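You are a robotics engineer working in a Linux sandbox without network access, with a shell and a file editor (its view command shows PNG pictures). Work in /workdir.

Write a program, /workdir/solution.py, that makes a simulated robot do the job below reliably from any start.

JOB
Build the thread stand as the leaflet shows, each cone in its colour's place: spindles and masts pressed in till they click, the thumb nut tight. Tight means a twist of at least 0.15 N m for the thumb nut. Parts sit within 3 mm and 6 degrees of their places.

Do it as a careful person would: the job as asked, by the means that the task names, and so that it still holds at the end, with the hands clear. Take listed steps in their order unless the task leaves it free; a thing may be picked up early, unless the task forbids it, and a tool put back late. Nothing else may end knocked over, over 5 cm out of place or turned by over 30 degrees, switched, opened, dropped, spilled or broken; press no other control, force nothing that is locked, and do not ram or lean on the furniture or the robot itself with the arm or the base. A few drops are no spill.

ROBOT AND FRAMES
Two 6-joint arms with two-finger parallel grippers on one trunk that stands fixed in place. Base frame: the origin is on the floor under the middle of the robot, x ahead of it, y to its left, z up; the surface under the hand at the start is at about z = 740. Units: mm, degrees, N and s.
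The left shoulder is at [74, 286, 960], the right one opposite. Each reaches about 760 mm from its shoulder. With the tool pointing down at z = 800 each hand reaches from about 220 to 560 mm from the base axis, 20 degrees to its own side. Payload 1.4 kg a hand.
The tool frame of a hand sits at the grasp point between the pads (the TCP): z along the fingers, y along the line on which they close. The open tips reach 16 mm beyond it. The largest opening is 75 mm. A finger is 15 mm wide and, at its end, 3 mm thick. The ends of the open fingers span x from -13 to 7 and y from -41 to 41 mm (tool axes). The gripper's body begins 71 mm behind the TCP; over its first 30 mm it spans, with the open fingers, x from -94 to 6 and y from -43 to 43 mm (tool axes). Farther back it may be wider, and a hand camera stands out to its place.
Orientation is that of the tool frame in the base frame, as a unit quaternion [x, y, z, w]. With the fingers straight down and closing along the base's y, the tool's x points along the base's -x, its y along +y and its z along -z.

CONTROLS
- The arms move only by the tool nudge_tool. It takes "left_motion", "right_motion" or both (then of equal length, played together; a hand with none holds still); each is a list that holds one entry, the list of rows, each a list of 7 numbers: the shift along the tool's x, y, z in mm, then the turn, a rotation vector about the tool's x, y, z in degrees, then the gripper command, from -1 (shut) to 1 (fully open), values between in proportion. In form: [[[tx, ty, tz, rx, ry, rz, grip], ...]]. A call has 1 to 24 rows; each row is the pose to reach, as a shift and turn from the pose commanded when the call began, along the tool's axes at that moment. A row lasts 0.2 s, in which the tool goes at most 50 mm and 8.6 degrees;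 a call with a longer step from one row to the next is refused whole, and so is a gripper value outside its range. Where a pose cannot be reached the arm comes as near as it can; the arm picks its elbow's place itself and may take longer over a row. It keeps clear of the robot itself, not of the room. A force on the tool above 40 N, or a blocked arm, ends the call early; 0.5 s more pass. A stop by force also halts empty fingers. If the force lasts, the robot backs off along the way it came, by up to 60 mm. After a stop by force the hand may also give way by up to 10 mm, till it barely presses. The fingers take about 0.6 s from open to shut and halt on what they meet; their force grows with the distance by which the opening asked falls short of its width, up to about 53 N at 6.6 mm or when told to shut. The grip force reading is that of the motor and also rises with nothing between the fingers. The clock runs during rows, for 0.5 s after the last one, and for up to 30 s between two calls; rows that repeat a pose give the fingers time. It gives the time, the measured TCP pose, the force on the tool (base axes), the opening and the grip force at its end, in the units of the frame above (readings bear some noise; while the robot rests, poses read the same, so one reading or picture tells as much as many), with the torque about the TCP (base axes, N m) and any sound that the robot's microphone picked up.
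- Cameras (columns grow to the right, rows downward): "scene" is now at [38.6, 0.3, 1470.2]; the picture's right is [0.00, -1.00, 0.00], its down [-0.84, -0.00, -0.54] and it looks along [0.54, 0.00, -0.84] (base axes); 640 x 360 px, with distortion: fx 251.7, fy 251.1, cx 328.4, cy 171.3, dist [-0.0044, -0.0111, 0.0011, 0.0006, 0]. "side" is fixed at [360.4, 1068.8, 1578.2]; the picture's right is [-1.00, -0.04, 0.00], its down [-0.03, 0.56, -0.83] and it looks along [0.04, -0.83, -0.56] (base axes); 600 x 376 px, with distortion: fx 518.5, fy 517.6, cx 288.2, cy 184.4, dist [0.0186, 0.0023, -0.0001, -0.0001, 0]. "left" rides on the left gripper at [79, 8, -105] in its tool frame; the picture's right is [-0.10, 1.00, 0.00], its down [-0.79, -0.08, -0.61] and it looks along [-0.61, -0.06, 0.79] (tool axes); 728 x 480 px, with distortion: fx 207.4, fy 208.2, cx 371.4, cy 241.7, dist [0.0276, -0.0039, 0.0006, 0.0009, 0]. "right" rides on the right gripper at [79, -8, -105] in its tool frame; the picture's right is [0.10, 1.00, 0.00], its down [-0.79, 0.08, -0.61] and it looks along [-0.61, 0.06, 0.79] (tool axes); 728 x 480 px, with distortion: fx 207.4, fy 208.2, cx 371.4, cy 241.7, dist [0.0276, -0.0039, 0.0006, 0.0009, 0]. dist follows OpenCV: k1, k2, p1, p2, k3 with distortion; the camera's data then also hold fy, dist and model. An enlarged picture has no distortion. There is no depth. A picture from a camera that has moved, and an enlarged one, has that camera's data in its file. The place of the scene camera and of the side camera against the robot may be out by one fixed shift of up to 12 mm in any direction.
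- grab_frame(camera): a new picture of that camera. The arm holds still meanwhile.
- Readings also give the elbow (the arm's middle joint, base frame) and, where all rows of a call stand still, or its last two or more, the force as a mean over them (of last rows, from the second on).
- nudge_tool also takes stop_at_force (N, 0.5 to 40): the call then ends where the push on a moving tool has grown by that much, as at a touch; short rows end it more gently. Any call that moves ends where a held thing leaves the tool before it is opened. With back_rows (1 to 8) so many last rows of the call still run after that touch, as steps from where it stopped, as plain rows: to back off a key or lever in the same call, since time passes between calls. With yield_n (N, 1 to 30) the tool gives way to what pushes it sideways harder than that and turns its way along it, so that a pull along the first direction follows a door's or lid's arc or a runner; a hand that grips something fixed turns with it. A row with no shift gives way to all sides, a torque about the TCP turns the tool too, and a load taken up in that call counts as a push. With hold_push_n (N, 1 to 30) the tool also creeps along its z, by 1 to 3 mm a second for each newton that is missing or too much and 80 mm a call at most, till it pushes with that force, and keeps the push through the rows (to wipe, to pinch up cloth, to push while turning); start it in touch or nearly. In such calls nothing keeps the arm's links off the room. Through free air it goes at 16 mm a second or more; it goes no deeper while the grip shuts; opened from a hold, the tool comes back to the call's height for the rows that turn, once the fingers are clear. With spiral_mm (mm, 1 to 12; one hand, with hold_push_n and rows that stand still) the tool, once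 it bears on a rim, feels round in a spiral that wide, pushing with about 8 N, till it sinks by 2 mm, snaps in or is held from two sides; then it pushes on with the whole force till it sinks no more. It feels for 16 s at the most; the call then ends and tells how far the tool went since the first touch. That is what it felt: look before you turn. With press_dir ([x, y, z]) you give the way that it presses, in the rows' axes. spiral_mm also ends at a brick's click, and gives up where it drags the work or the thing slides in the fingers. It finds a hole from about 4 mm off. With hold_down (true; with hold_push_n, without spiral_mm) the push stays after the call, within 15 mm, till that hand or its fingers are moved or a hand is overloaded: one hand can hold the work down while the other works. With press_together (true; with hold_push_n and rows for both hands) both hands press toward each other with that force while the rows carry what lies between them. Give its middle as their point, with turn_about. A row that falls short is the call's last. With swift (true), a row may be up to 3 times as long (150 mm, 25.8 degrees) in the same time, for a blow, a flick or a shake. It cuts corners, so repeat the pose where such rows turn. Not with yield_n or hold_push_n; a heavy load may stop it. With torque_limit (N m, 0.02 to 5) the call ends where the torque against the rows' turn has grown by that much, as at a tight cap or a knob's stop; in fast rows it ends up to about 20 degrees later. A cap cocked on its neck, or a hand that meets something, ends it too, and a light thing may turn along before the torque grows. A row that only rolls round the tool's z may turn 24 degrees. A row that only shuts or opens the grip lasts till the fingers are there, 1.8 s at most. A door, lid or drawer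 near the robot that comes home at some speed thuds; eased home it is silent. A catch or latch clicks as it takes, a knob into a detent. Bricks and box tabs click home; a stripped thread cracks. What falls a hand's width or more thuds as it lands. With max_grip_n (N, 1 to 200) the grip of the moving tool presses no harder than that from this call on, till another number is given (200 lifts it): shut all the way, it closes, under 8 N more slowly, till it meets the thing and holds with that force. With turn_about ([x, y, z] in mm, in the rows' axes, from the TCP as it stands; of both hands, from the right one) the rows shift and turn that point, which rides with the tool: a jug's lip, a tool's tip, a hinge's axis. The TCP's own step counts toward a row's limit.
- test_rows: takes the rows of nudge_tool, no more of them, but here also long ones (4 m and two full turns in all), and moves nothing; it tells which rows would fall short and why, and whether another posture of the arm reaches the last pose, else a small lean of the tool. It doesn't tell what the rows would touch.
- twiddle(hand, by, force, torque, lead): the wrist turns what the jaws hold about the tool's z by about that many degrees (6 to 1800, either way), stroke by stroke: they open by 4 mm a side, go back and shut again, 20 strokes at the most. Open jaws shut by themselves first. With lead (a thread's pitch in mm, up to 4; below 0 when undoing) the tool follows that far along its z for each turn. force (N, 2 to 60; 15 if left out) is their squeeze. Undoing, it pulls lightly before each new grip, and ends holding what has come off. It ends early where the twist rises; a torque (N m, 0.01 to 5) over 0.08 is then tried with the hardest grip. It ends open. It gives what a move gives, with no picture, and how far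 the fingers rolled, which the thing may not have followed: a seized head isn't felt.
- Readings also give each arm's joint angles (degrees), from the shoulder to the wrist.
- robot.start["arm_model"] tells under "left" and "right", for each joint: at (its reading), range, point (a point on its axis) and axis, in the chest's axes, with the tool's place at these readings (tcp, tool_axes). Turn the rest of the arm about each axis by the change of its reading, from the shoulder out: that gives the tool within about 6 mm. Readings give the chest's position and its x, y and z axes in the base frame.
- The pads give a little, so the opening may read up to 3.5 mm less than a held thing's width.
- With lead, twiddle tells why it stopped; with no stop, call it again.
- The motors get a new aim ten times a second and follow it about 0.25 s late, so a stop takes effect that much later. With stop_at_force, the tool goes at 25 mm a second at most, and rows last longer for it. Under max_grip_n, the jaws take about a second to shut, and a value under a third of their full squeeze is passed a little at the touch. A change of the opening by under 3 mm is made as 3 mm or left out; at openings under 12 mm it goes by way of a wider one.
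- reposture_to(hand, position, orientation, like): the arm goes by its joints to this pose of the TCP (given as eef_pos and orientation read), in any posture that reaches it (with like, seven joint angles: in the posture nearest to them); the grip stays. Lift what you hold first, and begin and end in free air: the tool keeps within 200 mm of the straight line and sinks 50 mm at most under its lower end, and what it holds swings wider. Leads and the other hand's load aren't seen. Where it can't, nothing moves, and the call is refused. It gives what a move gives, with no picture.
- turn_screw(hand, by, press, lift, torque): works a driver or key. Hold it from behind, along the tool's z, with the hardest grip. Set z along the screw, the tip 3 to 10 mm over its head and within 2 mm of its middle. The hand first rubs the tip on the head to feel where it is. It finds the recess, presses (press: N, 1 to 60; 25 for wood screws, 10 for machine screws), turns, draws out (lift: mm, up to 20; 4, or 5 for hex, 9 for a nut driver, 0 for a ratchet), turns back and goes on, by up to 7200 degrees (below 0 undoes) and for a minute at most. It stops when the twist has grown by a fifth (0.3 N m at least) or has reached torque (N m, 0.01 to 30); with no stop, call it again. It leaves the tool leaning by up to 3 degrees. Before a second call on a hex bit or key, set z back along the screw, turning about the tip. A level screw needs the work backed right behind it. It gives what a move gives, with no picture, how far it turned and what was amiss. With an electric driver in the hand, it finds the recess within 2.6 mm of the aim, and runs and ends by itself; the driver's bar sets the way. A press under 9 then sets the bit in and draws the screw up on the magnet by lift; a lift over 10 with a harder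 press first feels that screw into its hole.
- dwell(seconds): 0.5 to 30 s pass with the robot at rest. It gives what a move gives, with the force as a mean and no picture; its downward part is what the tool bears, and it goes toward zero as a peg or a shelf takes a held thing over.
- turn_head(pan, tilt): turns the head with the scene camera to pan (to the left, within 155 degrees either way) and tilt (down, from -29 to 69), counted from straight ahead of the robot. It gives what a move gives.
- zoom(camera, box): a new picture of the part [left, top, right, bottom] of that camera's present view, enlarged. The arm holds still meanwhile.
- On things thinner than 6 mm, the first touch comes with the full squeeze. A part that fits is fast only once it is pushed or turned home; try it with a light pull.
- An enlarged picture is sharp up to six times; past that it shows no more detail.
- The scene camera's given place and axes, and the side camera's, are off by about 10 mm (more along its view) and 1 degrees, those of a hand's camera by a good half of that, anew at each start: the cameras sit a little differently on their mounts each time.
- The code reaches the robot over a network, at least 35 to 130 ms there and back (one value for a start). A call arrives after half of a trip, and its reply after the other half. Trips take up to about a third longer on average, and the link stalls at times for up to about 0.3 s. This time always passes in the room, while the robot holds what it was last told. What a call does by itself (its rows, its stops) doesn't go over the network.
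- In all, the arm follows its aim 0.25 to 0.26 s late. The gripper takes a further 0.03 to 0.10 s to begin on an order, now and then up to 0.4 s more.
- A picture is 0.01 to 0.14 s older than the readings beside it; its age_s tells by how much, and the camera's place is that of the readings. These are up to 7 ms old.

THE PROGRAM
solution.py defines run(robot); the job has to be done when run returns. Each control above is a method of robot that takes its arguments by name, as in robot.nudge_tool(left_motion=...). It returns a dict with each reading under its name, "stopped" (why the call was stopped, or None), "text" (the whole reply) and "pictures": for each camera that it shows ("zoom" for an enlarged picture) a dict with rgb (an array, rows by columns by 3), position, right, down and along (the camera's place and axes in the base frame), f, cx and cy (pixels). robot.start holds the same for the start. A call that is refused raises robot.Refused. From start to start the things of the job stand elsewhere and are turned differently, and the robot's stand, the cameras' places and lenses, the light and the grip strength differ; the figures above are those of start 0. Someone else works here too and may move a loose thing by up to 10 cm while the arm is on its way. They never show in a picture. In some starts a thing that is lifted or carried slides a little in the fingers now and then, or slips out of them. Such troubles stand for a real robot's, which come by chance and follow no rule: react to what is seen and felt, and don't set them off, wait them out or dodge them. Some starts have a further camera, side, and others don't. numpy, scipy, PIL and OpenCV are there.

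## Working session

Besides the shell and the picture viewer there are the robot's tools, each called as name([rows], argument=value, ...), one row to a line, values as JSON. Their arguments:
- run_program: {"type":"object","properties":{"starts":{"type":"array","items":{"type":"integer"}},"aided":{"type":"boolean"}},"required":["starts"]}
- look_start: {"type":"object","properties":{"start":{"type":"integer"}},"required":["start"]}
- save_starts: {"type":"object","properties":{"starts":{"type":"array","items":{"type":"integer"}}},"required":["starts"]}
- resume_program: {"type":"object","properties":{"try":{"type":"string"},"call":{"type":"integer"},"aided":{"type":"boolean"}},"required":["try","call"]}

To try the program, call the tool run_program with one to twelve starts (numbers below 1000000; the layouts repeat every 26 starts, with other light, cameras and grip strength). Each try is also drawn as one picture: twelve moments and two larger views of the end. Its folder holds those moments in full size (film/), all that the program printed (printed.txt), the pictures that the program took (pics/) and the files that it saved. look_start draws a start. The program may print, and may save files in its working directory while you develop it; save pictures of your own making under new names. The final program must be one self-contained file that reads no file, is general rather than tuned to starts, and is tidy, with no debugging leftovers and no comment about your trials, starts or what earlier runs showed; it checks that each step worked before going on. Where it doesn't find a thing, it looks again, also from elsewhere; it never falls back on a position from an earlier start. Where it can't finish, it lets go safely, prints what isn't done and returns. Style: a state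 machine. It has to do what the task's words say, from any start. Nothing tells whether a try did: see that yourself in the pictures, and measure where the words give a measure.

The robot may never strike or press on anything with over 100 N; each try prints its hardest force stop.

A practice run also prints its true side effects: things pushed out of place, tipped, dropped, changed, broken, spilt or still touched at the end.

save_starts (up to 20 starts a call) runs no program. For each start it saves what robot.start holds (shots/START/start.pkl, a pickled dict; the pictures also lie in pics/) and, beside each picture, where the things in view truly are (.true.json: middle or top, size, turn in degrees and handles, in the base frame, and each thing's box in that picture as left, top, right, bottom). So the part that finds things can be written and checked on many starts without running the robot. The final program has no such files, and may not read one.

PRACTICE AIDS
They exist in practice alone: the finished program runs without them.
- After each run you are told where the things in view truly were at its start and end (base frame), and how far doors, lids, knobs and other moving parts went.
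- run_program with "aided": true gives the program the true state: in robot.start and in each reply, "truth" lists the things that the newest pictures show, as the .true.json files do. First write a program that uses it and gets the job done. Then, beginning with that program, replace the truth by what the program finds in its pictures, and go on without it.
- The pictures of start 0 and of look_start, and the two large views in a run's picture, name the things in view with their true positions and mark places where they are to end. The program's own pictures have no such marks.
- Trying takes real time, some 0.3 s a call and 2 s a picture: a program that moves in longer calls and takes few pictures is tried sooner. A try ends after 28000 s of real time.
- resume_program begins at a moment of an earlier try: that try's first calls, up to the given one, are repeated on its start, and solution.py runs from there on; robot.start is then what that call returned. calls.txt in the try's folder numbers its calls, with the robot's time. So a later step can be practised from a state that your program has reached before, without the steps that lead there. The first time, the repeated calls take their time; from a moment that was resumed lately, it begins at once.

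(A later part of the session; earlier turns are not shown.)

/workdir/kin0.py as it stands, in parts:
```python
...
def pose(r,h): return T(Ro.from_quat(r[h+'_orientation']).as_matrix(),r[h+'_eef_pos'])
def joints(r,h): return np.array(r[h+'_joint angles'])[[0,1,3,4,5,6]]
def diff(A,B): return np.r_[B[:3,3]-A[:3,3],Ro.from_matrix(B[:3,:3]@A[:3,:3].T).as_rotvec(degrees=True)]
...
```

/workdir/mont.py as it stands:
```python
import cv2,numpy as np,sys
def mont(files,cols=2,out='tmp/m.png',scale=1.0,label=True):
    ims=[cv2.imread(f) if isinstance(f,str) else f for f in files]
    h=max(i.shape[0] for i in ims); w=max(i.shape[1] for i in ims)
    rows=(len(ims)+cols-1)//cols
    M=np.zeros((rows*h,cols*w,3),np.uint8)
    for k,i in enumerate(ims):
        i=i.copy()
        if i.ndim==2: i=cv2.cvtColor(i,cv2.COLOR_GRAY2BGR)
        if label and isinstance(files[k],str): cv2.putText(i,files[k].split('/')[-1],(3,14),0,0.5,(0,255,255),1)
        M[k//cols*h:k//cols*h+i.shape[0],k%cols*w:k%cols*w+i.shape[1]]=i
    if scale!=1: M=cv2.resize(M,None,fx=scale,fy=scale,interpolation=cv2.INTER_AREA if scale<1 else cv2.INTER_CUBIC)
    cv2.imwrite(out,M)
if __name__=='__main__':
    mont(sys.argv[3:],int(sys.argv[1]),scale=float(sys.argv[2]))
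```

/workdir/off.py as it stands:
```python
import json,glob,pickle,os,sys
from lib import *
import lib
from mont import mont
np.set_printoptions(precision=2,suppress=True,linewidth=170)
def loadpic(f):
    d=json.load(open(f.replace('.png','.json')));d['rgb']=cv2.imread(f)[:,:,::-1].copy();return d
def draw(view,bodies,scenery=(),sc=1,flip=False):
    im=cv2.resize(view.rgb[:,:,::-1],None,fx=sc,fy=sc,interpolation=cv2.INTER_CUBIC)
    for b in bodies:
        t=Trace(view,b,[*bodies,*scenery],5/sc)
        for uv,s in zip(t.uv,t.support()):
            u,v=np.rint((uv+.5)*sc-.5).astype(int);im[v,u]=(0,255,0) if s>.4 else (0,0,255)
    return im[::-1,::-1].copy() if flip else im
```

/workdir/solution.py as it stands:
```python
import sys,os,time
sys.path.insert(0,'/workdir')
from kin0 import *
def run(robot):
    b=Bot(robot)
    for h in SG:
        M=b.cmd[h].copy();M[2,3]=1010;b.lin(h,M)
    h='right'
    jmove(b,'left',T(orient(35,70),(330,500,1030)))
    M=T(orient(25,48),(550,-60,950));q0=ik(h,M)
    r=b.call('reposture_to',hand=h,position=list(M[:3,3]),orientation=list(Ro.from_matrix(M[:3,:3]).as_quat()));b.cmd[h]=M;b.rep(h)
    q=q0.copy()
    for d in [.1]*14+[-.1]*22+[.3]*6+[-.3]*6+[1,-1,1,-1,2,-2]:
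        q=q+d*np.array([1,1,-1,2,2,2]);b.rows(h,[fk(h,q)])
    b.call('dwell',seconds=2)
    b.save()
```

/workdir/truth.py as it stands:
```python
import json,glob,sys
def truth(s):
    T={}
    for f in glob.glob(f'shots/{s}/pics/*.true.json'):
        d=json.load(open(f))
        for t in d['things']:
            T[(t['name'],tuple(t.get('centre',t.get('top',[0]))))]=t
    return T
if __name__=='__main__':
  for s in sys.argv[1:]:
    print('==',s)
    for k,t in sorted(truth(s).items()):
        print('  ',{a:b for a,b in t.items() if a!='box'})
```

View /workdir/tmp/m1.png

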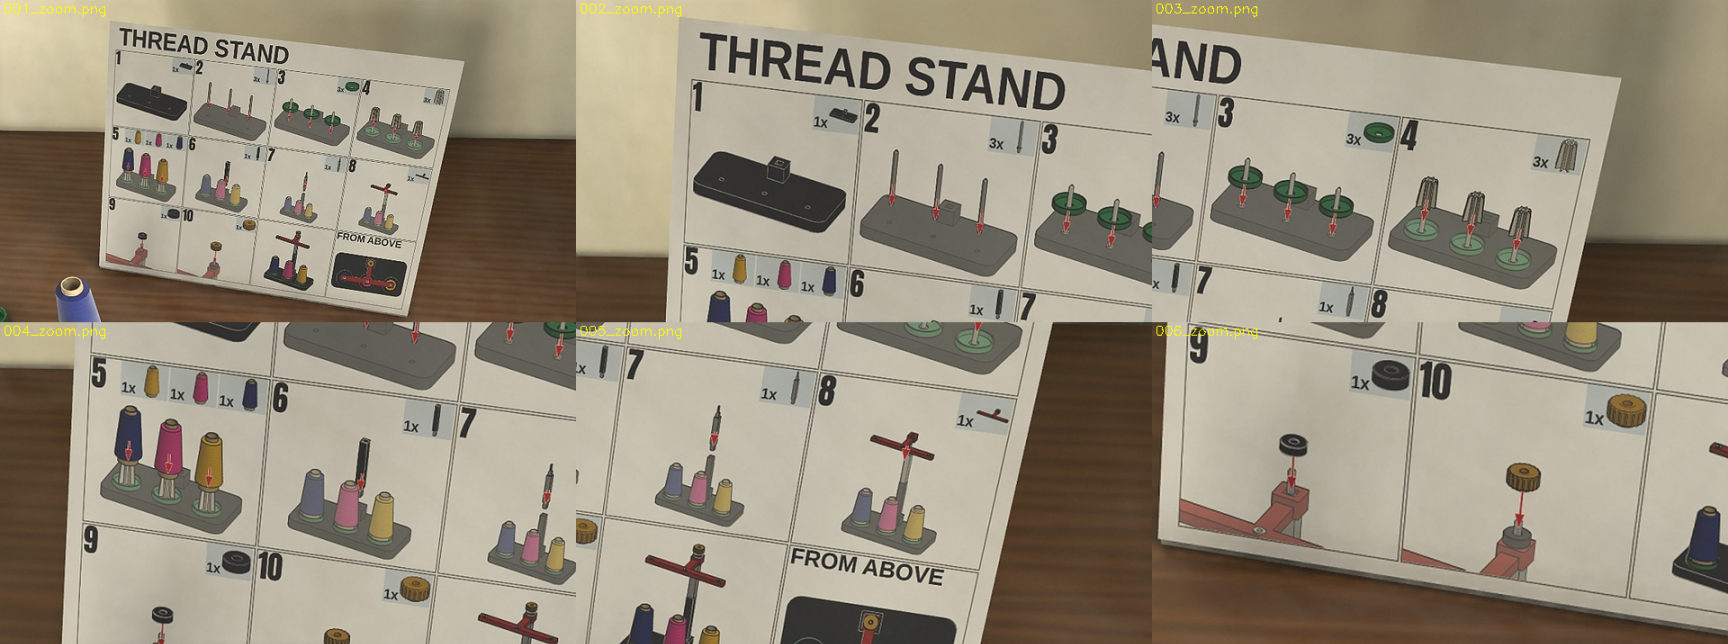

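View /workdir/tmp/m.png

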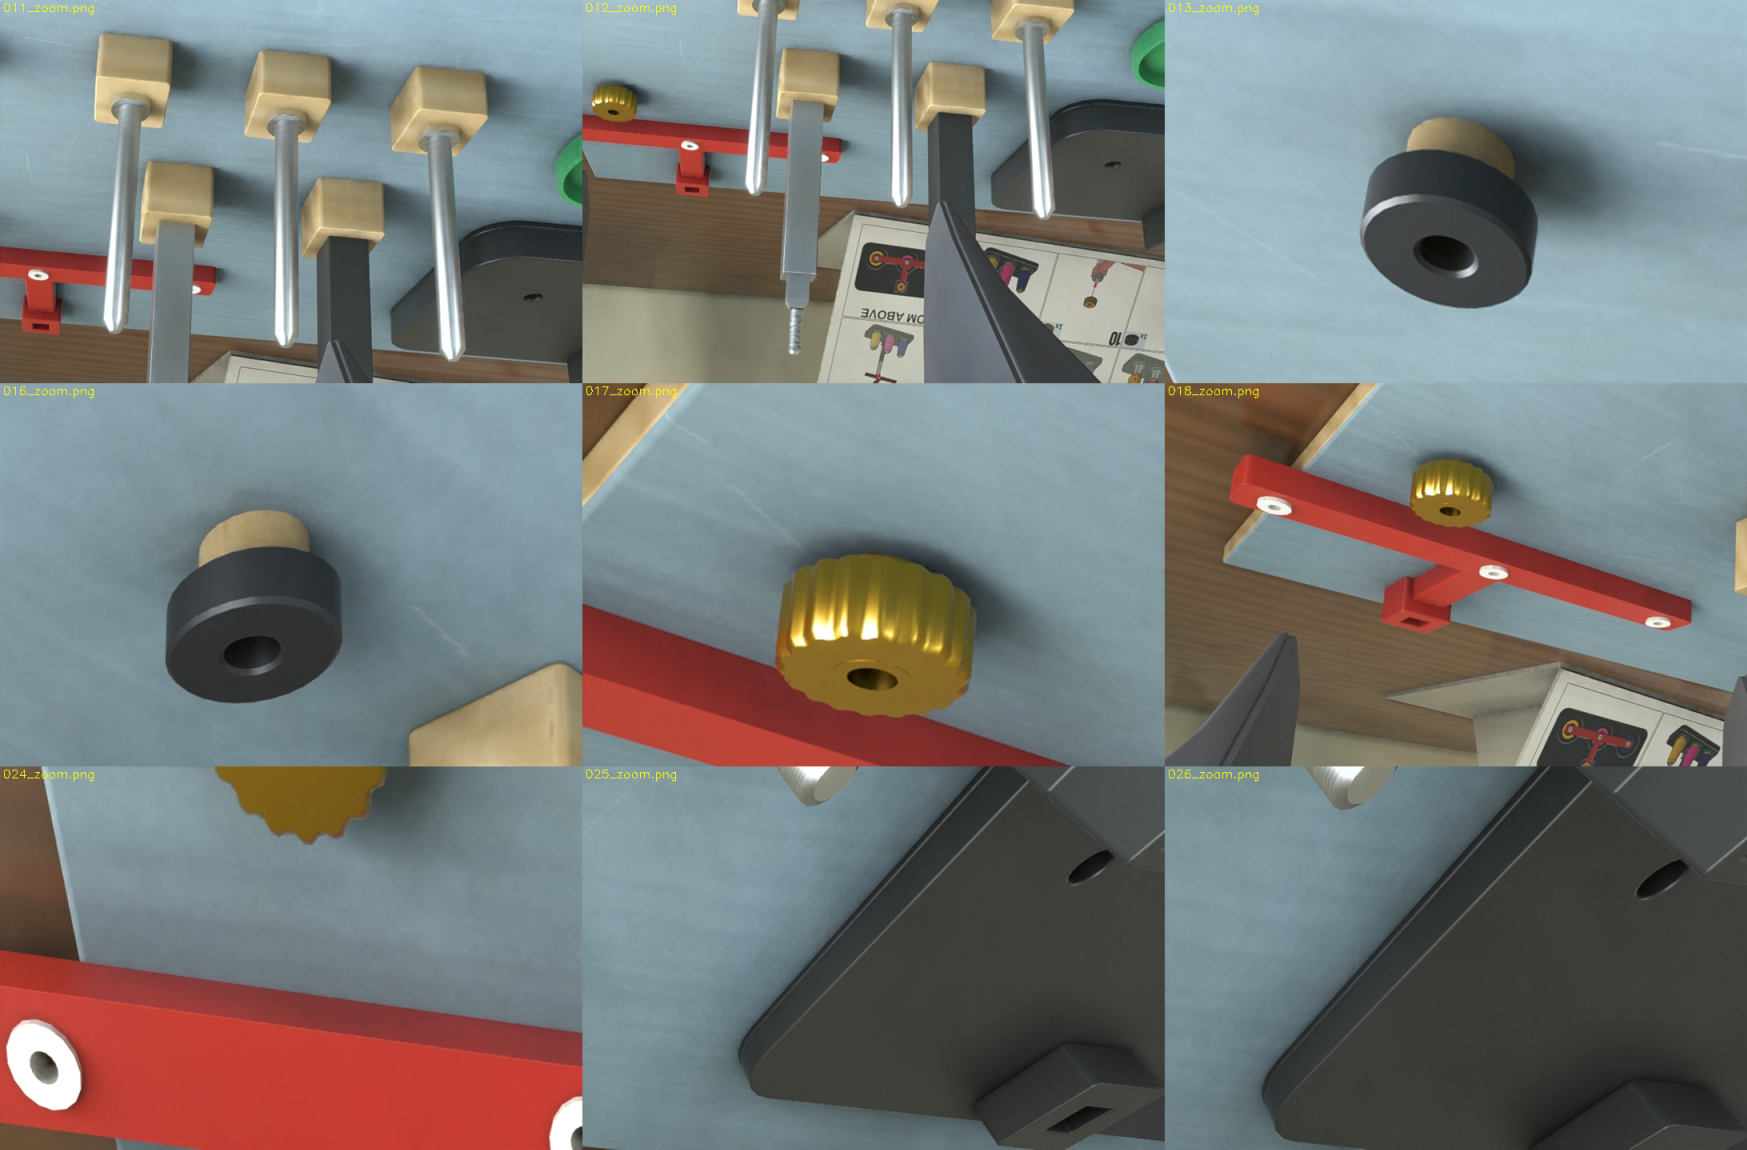

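```bash
cd /workdir && ls runs/008_start1/pics | grep png | tail -32 | tr '\n' ' '; cat t8.py; sed -n 1,60p runs/008_start1/solution.py; python3 - <<'E'
import glob,cv2
from mont import mont
fs=sorted(glob.glob('runs/008_start1/pics/1[3-7]*.png'))
fs=fs[::max(1,len(fs)//9)][:9]
ims=[cv2.imread(f)[::-1,::-1].copy() for f in fs]
for i,f in zip(ims,fs): cv2.putText(i,f.split('/')[-1],(3,14),0,0.5,(0,255,255),1)
mont(ims,3,scale=.8)
E
```

```text
117_right.png 120_right.png 122_right.png 124_right.png 130_left.png 131_zoom.png 132_right.png 133_zoom.png 136_left.png 137_zoom.png 139_right.png 140_zoom.png 143_left.png 144_zoom.png 145_right.png 146_zoom.png 149_left.png 150_zoom.png 151_right.png 152_zoom.png 156_left.png 157_zoom.png 158_right.png 159_zoom.png 164_left.png 165_zoom.png 166_right.png 167_zoom.png 170_left.png 171_zoom.png 172_right.png 173_zoom.png exec(open('t7.py').read().split('lib.SHAPES')[0])
F.update(bx=-7,bt=0,cx=-44,ct=2,at=2,ft=6.5,gt=21,gx=6)
pairs=[];free={};E=[]
for s in range(40):
    d=pickle.load(open(f'shots/{s}/start.pkl','rb'))
    for h in('left','right'):
        p=d['pictures'][h];e=Body('eye',inv(kin0.pose(d,h))@camera_pose(p));v=View(p,e);B=[Body('f%d'%k,shift(0,k*37.5,0),mk(F)['f%d'%k]) for k in(-1,1)];e.read=e.pose.copy();E.append((e,v,B,h))
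for e,v,B,h in E: Fit([(v,b) for b in B],{e:spread(4,.4)}).search().refine()
import bundle as bm
class F2(Fit):
    def __init__(s,pairs,free,sc):
        Fit.__init__(s,pairs,free,sc);s.start=[m.read for m in s.movers]
    def traces(s,spacing=5.): return [t for t in (Trace(v,b,[],3) for v,b in s.pairs) if len(t.uv)]
bm.Fit=F2
bundle(F,[(v,b) for e,v,B,h in E for b in B],{e:spread(4,.4) for e,*_ in E},[],(2,1.5,1,1,.7,.7),make=mk,fixed=('ax','az'),sig=3)
for hh in('left','right'):
    A=np.array([change(e.read,e.pose) for e,v,B,h in E if h==hh]);print(A.mean(0),A.std(0))
for k in (2,3,10,11,28,29): print(k//2,E[k][3],change(E[k][0].read,E[k][0].pose)[:3]@E[k][0].read[:3,:3],change(E[k][0].read,E[k][0].pose)[3:]@E[k][0].read[:3,:3])
import sys,os,time
sys.path.insert(0,'/workdir')
from kin0 import *
def run(robot):
    b=Bot(robot)
    rng=np.random.default_rng(int(robot.start['left_eef_pos'][0]*10))
    park={h:T(orient(35*SG[h],70),(330,500*SG[h],1030)) for h in SG}
    for h in SG:
        M=b.cmd[h].copy();M[2,3]=1010;b.lin(h,M);jmove(b,h,park[h])
    b.call('grab_frame',camera='scene')
    for h in SG:
        n=0
        while n<24:
            p=np.array([rng.uniform(330,720),SG[h]*rng.uniform(-80,450),rng.uniform(950,1060)])
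            az=np.degrees(np.arctan2(p[1]-300*SG[h],p[0]-60))+rng.uniform(-45,45)
            M=T(orient(az,rng.uniform(30,90),rng.uniform(-90,90)*(n%3==0)),p)
            c=M@[79,0,-105,1]
            if not ok(ik(h,M)) or c[2]<945 or c[0]>600: continue
            q0=ik(h,b.cmd[h]);q1=ik(h,M)
            if min(min(F[2,3],(F@[79,0,-105,1])[2]) for F in [fk(h,q0+(q1-q0)*t) for t in np.linspace(0,1,12)])<935: continue
            jmove(b,h,M);b.call('grab_frame',camera=h);n+=1
        jmove(b,h,park[h])
    if abs(robot.start['left_eef_pos'][1]-450)<3:
        jmove(b,'left',T(orient(-60,35),(450,150,1020)))
        for az,t,roll,g in [(30,30,0,1),(30,30,0,0),(30,30,0,-1),(30,30,90,1),(30,30,90,-1),(30,30,-90,1),(70,30,0,1),(10,60,0,1)]:
            jmove(b,'right',T(orient(az,t,roll),(540,-40,1010)),g);b.rows('right',[b.cmd['right']]*3)
            pic=b.call('grab_frame',camera='left')['pictures']['left'];zoomat(b,'left',pic,(b.cmd['right']@[0,0,-35,1])[:3],170)
            pic=b.call('grab_frame',camera='right')['pictures']['right'];zoomat(b,'right',pic,(b.cmd['right']@[0,0,-15,1])[:3],90)
    b.save()
```

View /workdir/tmp/m.png

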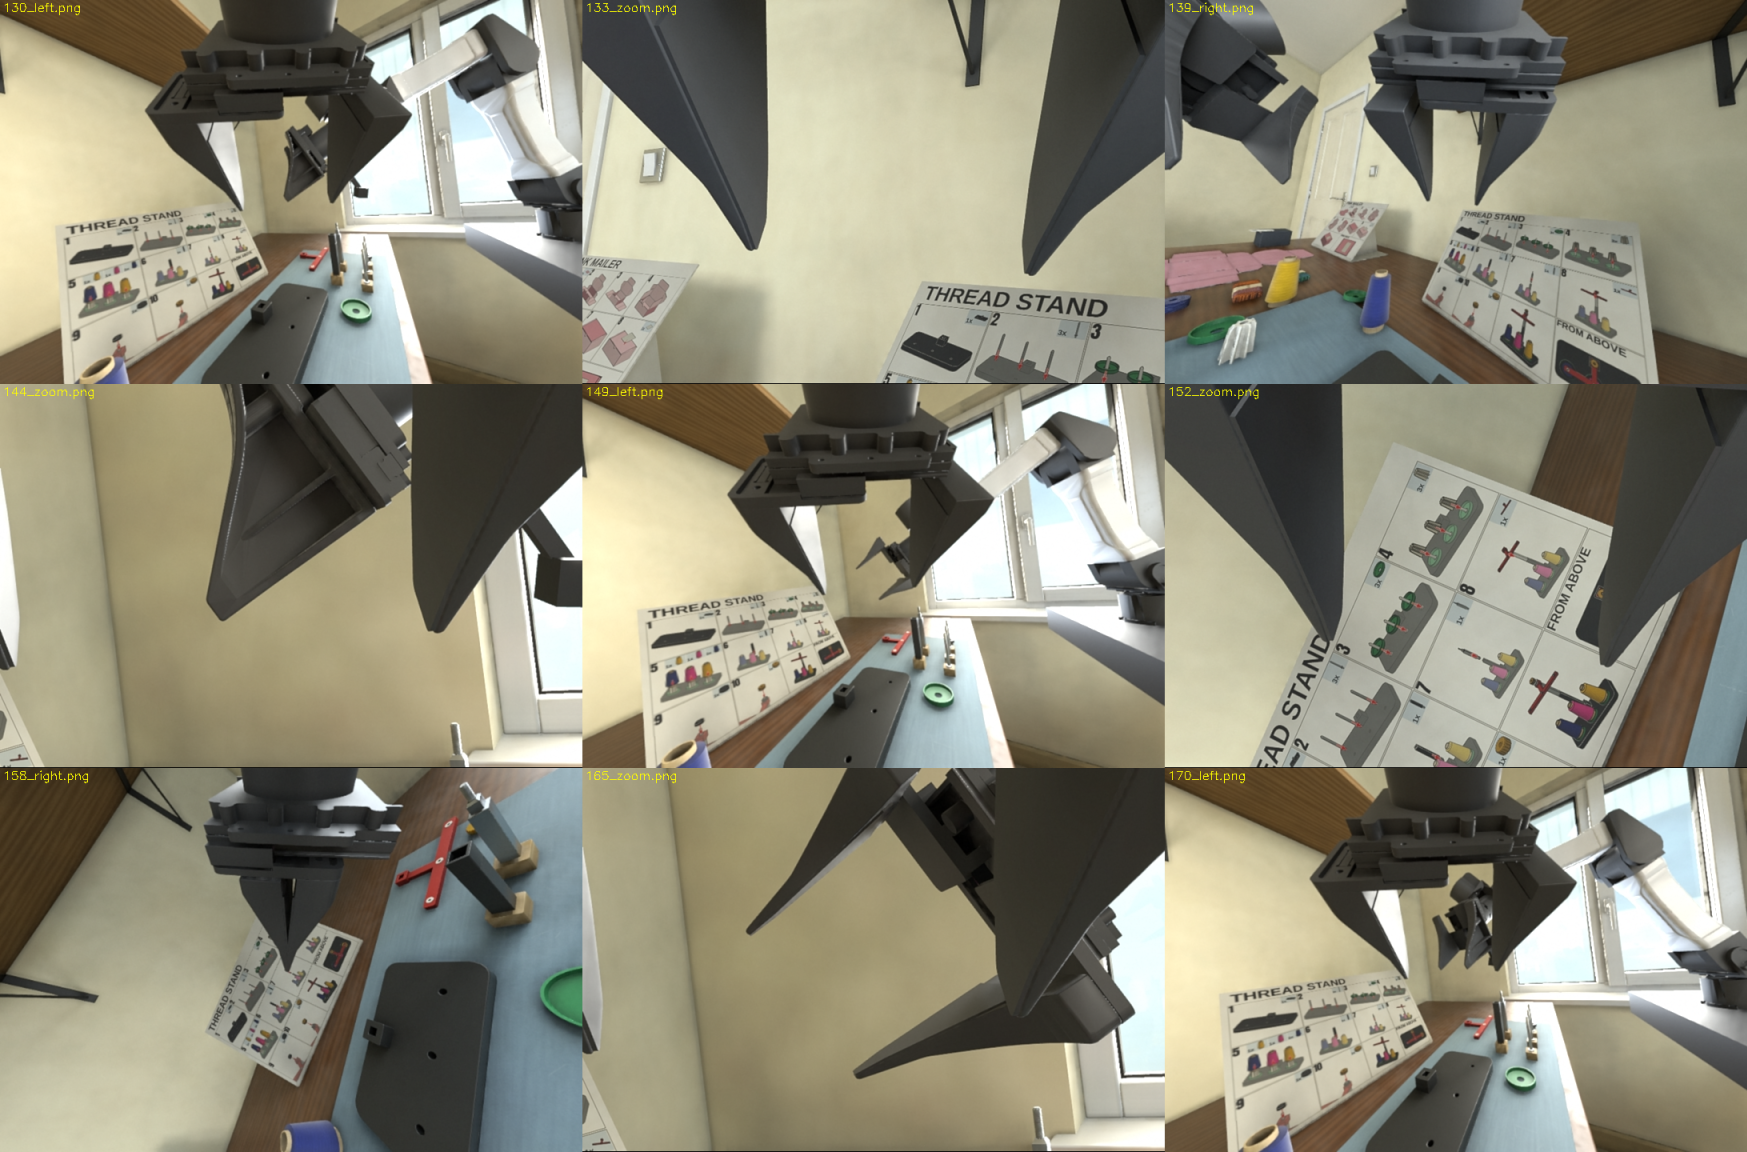

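```bash
cd /workdir && cat t5.py; python3 t5.py 2>&1 | tail -40; cat runs/008_start1/pics/130_left.json; echo; cat runs/008_start1/pics/131_zoom.json; python3 - <<'E'
import pickle
L=pickle.load(open('runs/007_start1/log.pkl','rb'))
for l in L[48:52]:
    print({k:v for k,v in l[2].items() if k!='text'}); print(l[2]['text']);break
d=pickle.load(open('shots/0/start.pkl','rb'));print(d.keys());print({k:v for k,v in d['pictures']['left'].items() if k!='rgb'})
E
```

```text
from off import *
import kin0
from scipy.optimize import least_squares
out=pickle.load(open('tmp/kin.pkl','rb'))
def grav(h,q):
    M,fr=kin0.frames(h,q);m=[(1.5,(fr[1][0]+fr[2][0])/2,2),(1.,(fr[2][0]+fr[3][0])/2,3),(.45,fr[3][0],3),(.4,fr[4][0],5),(.7,apply(M,[-40,0,-100]),6)]
    return np.array([sum(np.cross((c-p)/1000,[0,0,-9.81*w])@a for w,c,k in m if k>j) for j,(p,a) in enumerate(fr)])
for (s,h),(mount,R) in out.items():
  R=[r for r in R if r[0] is not None]
  for mode in ('gain','base','gain+base'):
    G=[grav(h,r[0]) for r in R]
    def model(x,k):
        q=R[k][0];dq=x[:6]+x[18:24]*G[k]+x[24:30]*np.radians(q-[0,20,90,50,90,0])
        return moved(shift(60,300*kin0.SG[h],960),x[12:18])@shift(-60,-300*kin0.SG[h],-960)@kin0.fk(h,q+dq)@mount@moved(np.eye(4),x[6:12])
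    pr=np.r_[[2]*6,[4]*3,[.6]*3,[3 if 'base' in mode else .3]*3,[.5 if 'base' in mode else .01]*3,[.3]*6,[1 if 'gain' in mode else .001]*6]
    W=[np.linalg.cholesky(inv(r[3]+spread(.3,.1))).T for r in R]
    f=lambda x:np.r_[np.concatenate([W[k]@change(model(x,k),R[k][2]) for k in range(len(R))]),x/pr]
    x=least_squares(f,np.zeros(30),loss='soft_l1').x
    E=np.array([change(model(x,k),R[k][2]) for k in range(len(R))])
    print(s,h,mode,'rms',np.sqrt(np.median(E**2,0))*1.48,*(('\n   base',x[12:18],'g',x[18:24],'b',x[24:30]) if '+' in mode else ()))
1 left gain rms [1.56 1.09 1.52 0.4  0.22 0.14]
1 left base rms [0.85 0.94 0.74 0.09 0.18 0.15]
1 left gain+base rms [1.12 1.18 0.93 0.09 0.22 0.11] 
   base [ 1.9  -4.58 -1.45 -0.19 -1.15 -0.05] g [ 0.   -0.   -0.02  0.11  0.05 -0.  ] b [-0.01  0.19 -0.15 -0.15 -0.37  0.04]
1 right gain rms [0.39 0.69 0.93 0.24 0.11 0.11]
1 right base rms [0.6  0.47 0.51 0.09 0.1  0.1 ]
1 right gain+base rms [0.44 0.44 0.34 0.07 0.11 0.1 ] 
   base [-3.01 -0.08 -0.03  0.12 -0.95  0.02] g [ 0.    0.07 -0.    0.16  0.01  0.02] b [-0.06 -0.28 -0.1  -0.12 -0.36 -0.02]
5 left gain rms [0.73 1.06 1.4  0.39 0.15 0.12]
5 left base rms [0.92 0.93 0.54 0.17 0.18 0.14]
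5 left gain+base rms [0.8  0.87 0.86 0.11 0.19 0.09] 
   base [ 8.22 -6.82 -0.99 -0.25 -0.86 -0.03] g [-0.    0.01 -0.13  0.45  0.01  0.01] b [ 0.14  0.12 -0.22 -0.22 -0.47  0.12]
5 right gain rms [0.99 0.91 0.99 0.39 0.17 0.12]
5 right base rms [0.5  0.68 0.64 0.09 0.11 0.14]
5 right gain+base rms [0.57 0.53 0.59 0.12 0.07 0.14] 
   base [ 4.18  4.67 -1.7   0.28 -1.18  0.03] g [-0.    0.04 -0.01  0.06  0.02  0.02] b [ 0.02 -0.02 -0.04 -0.17 -0.37  0.02]
14 left gain rms [1.18 1.34 0.88 0.12 0.18 0.15]
14 left base rms [0.92 0.8  0.3  0.08 0.08 0.12]
14 left gain+base rms [1.01 0.77 0.29 0.07 0.08 0.11] 
   base [-5.3   0.1  -0.02 -0.08 -0.6  -0.01] g [ 0.    0.07  0.16 -0.01  0.04  0.  ] b [-0.08 -0.11 -0.01 -0.07 -0.32 -0.01]
14 right gain rms [0.59 0.78 1.02 0.12 0.14 0.09]
14 right base rms [0.8  0.75 0.75 0.07 0.08 0.11]
14 right gain+base rms [0.62 0.55 0.46 0.07 0.12 0.07] 
   base [-0.28 -0.02 -0.21  0.11 -0.52 -0.  ] g [ 0.    0.1  -0.03  0.35  0.03  0.  ] b [-0.16 -0.4   0.05 -0.   -0.32  0.06]
{"position": [388.1, 269.3, 1017.4], "right": [0.8885, 0.4524, 0.0766], "down": [-0.0869, 0.0019, 0.9963], "along": [0.4506, -0.8917, 0.041], "f": 207.4, "cx": 371.4, "cy": 241.7, "fy": 208.2, "dist": [0.0276, -0.0039, 0.0006, 0.0009, 0], "model": "radial", "age_s": 0.048}
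{"position": [388.1, 269.3, 1017.4], "right": [0.8885, 0.4524, 0.0766], "down": [-0.0869, 0.0019, 0.9963], "along": [0.4506, -0.8917, 0.041], "f": 981.8, "cx": 460.7, "cy": 243.6, "age_s": 0.024}{'stopped': None, 'time': 25.2, 'left_eef_pos': [399.9, 329.0, 950.2], 'left_orientation': [0.001, 0.985, 0.0, 0.174], 'left_ft_force': [1.3, 0.5, 0.2], 'left_mean force': [1.19, 0.05, 0.19], 'left_torque': [-0.02, 0.0, 0.02], 'left_finger_gap': 75.0, 'left_grip_force': 0.0, 'left_joint angles': [-5.1, 6.6, 0.0, 104.3, 49.2, 88.2, -4.9], 'left_elbow': [109.9, 304.1, 1222.1], 'right_eef_pos': [611.9, -0.1, 791.9], 'right_orientation': [-0.003, 0.924, 0.0, 0.383], 'right_ft_force': [-2.5, -2.4, -0.6], 'right_mean force': [-2.63, -1.7, 0.16], 'right_torque': [0.04, -0.09, 0.08], 'right_finger_gap': 31.9, 'right_grip_force': 59.8, 'right_joint angles': [32.8, 66.8, 0.0, 52.3, 20.8, 112.5, 24.2], 'right_elbow': [280.8, -158.0, 1063.9], "right joints allow a turn about the tool's z of": [90.0, -140.0], 'chest position': [-0.0, 0.0, 960.1], 'chest axes': [[1.0, 0.0, 0.0], [0.0, 1.0, 0.0], [0.0, 0.0, 1.0]], 'head pan, tilt': [2.3, 54.9], 'truth': [{'name': 'cone dish', 'centre': [503.0, 395.0, 754.0], 'size': [58.0, 58.0, 11.0], 'yaw': 61.0, 'tilt': 0, 'foot_top_z': [749.0, 760.0]}, {'name': 'cone holder', 'centre': [514.0, 306.0, 771.0], 'size': [34.0, 34.0, 45.0], 'yaw': -113.0, 'tilt': 0, 'foot_top_z': [749.0, 794.0]}, {'name': 'navy thread cone', 'centre': [676.0, 207.0, 801.0], 'size': [54.0, 54.0, 105.0], 'yaw': 72.0, 'tilt': 0, 'foot_top_z': [749.0, 854.0]}, {'name': 'cone dish', 'centre': [712.0, 342.0, 751.0], 'size': [58.0, 58.0, 11.0], 'yaw': -7.0, 'tilt': 12, 'foot_top_z': [739.0, 763.0]}, {'name': 'cone holder', 'centre': [410.0, 318.0, 771.0], 'size': [34.0, 34.0, 45.0], 'yaw':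 -15.0, 'tilt': 0, 'foot_top_z': [749.0, 794.0]}, {'name': 'pink thread cone', 'centre': [411.0, 186.0, 801.0], 'size': [54.0, 54.0, 105.0], 'yaw': -108.0, 'tilt': 0, 'foot_top_z': [749.0, 854.0]}, {'name': 'cone dish', 'centre': [450.0, -99.0, 754.0], 'size': [58.0, 58.0, 11.0], 'yaw': 81.0, 'tilt': 0, 'foot_top_z': [749.0, 760.0]}, {'name': 'cone holder', 'centre': [420.0, 400.0, 771.0], 'size': [34.0, 34.0, 45.0], 'yaw': 134.0, 'tilt': 0, 'foot_top_z': [749.0, 794.0]}, {'name': 'yellow thread cone', 'centre': [597.0, 459.0, 792.0], 'size': [54.0, 54.0, 105.0], 'yaw': -64.0, 'tilt': 0, 'foot_top_z': [740.0, 845.0]}, {'name': 'thread guide', 'centre': [630.0, -341.0, 757.0], 'size': [196.0, 88.0, 16.0], 'yaw': -91.0, 'tilt': 0, 'foot_top_z': [749.0, 765.0]}, {'name': 'spacer collar', 'centre': [430.0, -365.0, 761.0], 'size': [22.0, 22.0, 8.0], 'yaw': -90.0, 'tilt': 0, 'foot_top_z': [757.0, 765.0]}, {'name': 'spindle', 'centre': [430.0, -190.0, 802.0], 'size': [14.0, 14.0, 99.0], 'yaw': -90.0, 'tilt': 0, 'foot_top_z': [753.0, 852.0]}, {'name': 'spindle', 'centre': [430.0, -245.0, 802.0], 'size': [14.0, 14.0, 99.0], 'yaw': -90.0, 'tilt': 0, 'foot_top_z': [753.0, 852.0]}, {'name': 'spindle', 'centre': [430.0, -300.0, 802.0], 'size': [14.0, 14.0, 99.0], 'yaw': -90.0, 'tilt': 0, 'foot_top_z': [753.0, 852.0]}, {'name': 'black mast', 'centre': [505.0, -200.0, 818.0], 'size': [18.0, 18.0, 132.0], 'yaw': -90.0, 'tilt': 0, 'foot_top_z': [752.0, 884.0]}, {'name': 'silver mast', 'centre': [505.0, -275.0, 826.0], 'size': [16.0, 16.0, 148.0], 'yaw': -90.0, 'tilt': 0, 'foot_top_z': [752.0, 900.0]}]}
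time: 25.2
left_eef_pos: [399.9, 329.0, 950.2]
left_orientation: [0.001, 0.985, 0.0, 0.174]
left_ft_force: [1.3, 0.5, 0.2]
left_mean force: [1.19, 0.05, 0.19]
left_torque: [-0.02, 0.0, 0.02]
left_finger_gap: 75.0
left_grip_force: 0.0
left_joint angles: [-5.1, 6.6, 0.0, 104.3, 49.2, 88.2, -4.9]
left_elbow: [109.9, 304.1, 1222.1]
right_eef_pos: [611.9, -0.1, 791.9]
right_orientation: [-0.003, 0.924, 0.0, 0.383]
right_ft_force: [-2.5, -2.4, -0.6]
right_mean force: [-2.63, -1.7, 0.16]
right_torque: [0.04, -0.09, 0.08]
right_finger_gap: 31.9
right_grip_force: 59.8
right_joint angles: [32.8, 66.8, 0.0, 52.3, 20.8, 112.5, 24.2]
right_elbow: [280.8, -158.0, 1063.9]
right joints allow a turn about the tool's z of: [90.0, -140.0]
chest position: [-0.0, 0.0, 960.1]
chest axes: [[1.0, 0.0, 0.0], [0.0, 1.0, 0.0], [0.0, 0.0, 1.0]]
head pan, tilt: [2.3, 54.9]
dict_keys(['stopped', 'text', 'time', 'left_eef_pos', 'left_orientation', 'left_ft_force', 'left_torque', 'left_finger_gap', 'left_grip_force', 'left_joint angles', 'left_elbow', 'right_eef_pos', 'right_orientation', 'right_ft_force', 'right_torque', 'right_finger_gap', 'right_grip_force', 'right_joint angles', 'right_elbow', 'chest position', 'chest axes', 'head pan, tilt', 'pictures', 'arm_model'])
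{'position': array([ 186.8,   68.8, 1076.1]), 'right': array([ 0.1011,  0.9949, -0.0045]), 'down': array([ 0.7888, -0.0774,  0.6099]), 'along': array([ 0.6063, -0.0652, -0.7926]), 'f': 207.4, 'cx': 371.4, 'cy': 241.7, 'fy': 208.2, 'dist': array([ 0.0276, -0.0039,  0.0006,  0.0009,  0.    ]), 'model': 'radial', 'age_s': 0.104}
```

```bash
cd /workdir && python3 - <<'E'
import pickle,kin0,numpy as np
from truth import truth
E=[]
for s in range(40):
    d=pickle.load(open(f'shots/{s}/start.pkl','rb'))
    for h in('left','right'): E.append(np.r_[kin0.diff(kin0.fk(h,kin0.joints(d,h)),kin0.pose(d,h))[:3],d['chest position']])
E=np.array(E);print(E.mean(0),E.std(0),E.min(0),E.max(0))
print(d['arm_model'])
for s in range(26):
    T=truth(s);o=[]
    for (n,c),t in sorted(T.items()):
        r=np.hypot(c[0]-60,abs(c[1])-300)
        if n=='black mast': b=(c[0]+45,c[1]+200)
        if (r>600 or t['tilt']>20) and 'mast' not in n: o.append(f"{n.split()[0] if 'thread c' in n else n.split()[1]}({c[0]:.0f},{c[1]:.0f}) r{r:.0f}"+(f" t{t['tilt']}" if t['tilt'] else ''))
    print(s,len(T),b,'; '.join(o))
E
```

```text
[ -0.03   0.02  -0.    -0.02  -0.02 959.99] [0.22 0.2  0.22 0.11 0.11 0.12] [ -0.56  -0.41  -0.39  -0.2   -0.2  959.7 ] [  0.38   0.48   0.59   0.2    0.2  960.3 ]
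{'left': {'at': [-24.14, 6.21, 0.0, 100.61, 73.05, 90.58, -24.04], 'range': [[-148.0, 173.0], [-88.0, 118.0], [0.0, 0.0], [2.0, 175.0], [-88.0, 88.0], [2.0, 178.0], [-118.0, 118.0]], 'point': [[60.0, 300.0, -40.9], [78.3, 308.2, 0.0], [78.3, 308.2, 0.0], [104.3, 319.8, 262.5], [334.2, 422.8, 249.0], [370.4, 439.1, 175.1], [334.2, 423.3, 139.7]], 'axis': [[0.0, 0.0, -1.0], [-0.4089, 0.9126, 0.0], [0.0, 0.0, 0.0], [-0.4089, 0.9126, 0.0], [-0.4089, 0.9126, 0.0], [0.9126, 0.4089, 0.0022], [0.0021, -0.0102, 0.9999]], 'slides': [False, False, False, False, False, False, False], 'tcp': [290.0, 424.5, 8.8], 'tool_axes': [[-1.0, -0.0016, 0.0021], [-0.0016, 0.9999, 0.0102], [-0.0021, 0.0102, -0.9999]]}, 'right': {'at': [5.82, 15.65, 0.0, 88.88, 75.65, 89.74, 5.91], 'range': [[-148.0, 173.0], [-88.0, 118.0], [0.0, 0.0], [2.0, 175.0], [-88.0, 88.0], [2.0, 178.0], [-118.0, 118.0]], 'point': [[60.0, -300.0, -40.9], [79.9, -297.9, 0.0], [79.9, -297.9, 0.0], [150.8, -290.7, 254.2], [401.7, -265.1, 250.8], [440.7, -261.2, 176.6], [401.3, -265.0, 141.5]], 'axis': [[0.0, 0.0, 1.0], [-0.1014, 0.9948, 0.0], [0.0, 0.0, 0.0], [-0.1014, 0.9948, 0.0], [-0.1014, 0.9948, 0.0], [-0.9948, -0.1014, 0.0034], [-0.0038, 0.0042, -1.0]], 'slides': [False, False, False, False, False, False, False], 'tcp': [356.8, -264.4, 10.7], 'tool_axes': [[-1.0, 0.0016, 0.0038], [0.0016, 1.0, 0.0041], [-0.0038, 0.0042, -1.0]]}}
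0 16 (500.0, -100.0) holder(720,309) r660; navy(702,185) r652
1 16 (550.0, 0.0) dish(712,342) r653 t12; navy(676,207) r623
2 16 (550.0, 50.0) dish(688,282) r628; navy(678,447) r635
3 16 (500.0, -100.0) holder(702,190) r651; yellow(627,81) r608
4 16 (500.0, -50.0) navy(791,197) r738; yellow(722,366) r665 t95
5 16 (500.0, -100.0) dish(684,293) r624
6 16 (500.0, -50.0) navy(702,433) r656 t95; yellow(769,249) r711
7 16 (550.0, 0.0) dish(689,355) r631; pink(603,505) r580 t95; guide(695,-331) r636
8 16 (500.0, -50.0) 
9 16 (500.0, -50.0) navy(737,393) r683; yellow(727,239) r670 t95
10 16 (550.0, -50.0) dish(704,436) r658; holder(755,266) r696; guide(683,-384) r629 t7
11 16 (550.0, -50.0) dish(744,217) r689; navy(468,446) r433 t95; yellow(676,340) r617
12 16 (500.0, -50.0) holder(681,117) r647 t94; yellow(758,215) r703
13 16 (500.0, -100.0) dish(778,240) r721
14 16 (550.0, -50.0) pink(674,142) r634; guide(657,-368) r601; yellow(787,356) r729 t95
15 16 (550.0, -50.0) holder(679,20) r679; holder(720,122) r684 t94; yellow(785,242) r727
16 16 (500.0, -100.0) navy(756,245) r698
17 16 (500.0, -50.0) dish(749,260) r690; holder(665,223) r610
18 16 (500.0, -50.0) pink(640,85) r619
19 16 (550.0, -50.0) dish(787,347) r729; holder(672,179) r624
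20 16 (500.0, -50.0) holder(725,297) r665
21 16 (500.0, -100.0) 
22 16 (550.0, 0.0) dish(753,338) r694; holder(659,495) r630; pink(659,190) r609
23 16 (500.0, -50.0) dish(669,231) r613 t10; holder(643,140) r605
24 16 (500.0, -100.0) yellow(704,361) r647 t95
25 16 (550.0, -50.0) dish(699,437) r654; holder(760,314) r700
```

```bash
cd /workdir && ls runs/007_start1/pics | grep zoom | tail -14 | tr '\n' ' '; python3 - <<'E'
import glob,cv2
from mont import mont
fs=sorted(glob.glob('runs/007_start1/pics/*zoom.png'))[-13:-1]
ims=[cv2.imread(f)[::-1,::-1].copy() for f in fs]
for i,f in zip(ims,fs): cv2.putText(i,f.split('/')[-1],(3,14),0,0.5,(0,255,255),1)
mont(ims,3,scale=.75)
E
```

```text
037_zoom.json 037_zoom.png 038_zoom.json 038_zoom.png 041_zoom.json 041_zoom.png 042_zoom.json 042_zoom.png 046_zoom.json 046_zoom.png 047_zoom.json 047_zoom.png 061_zoom.json 061_zoom.png 
```

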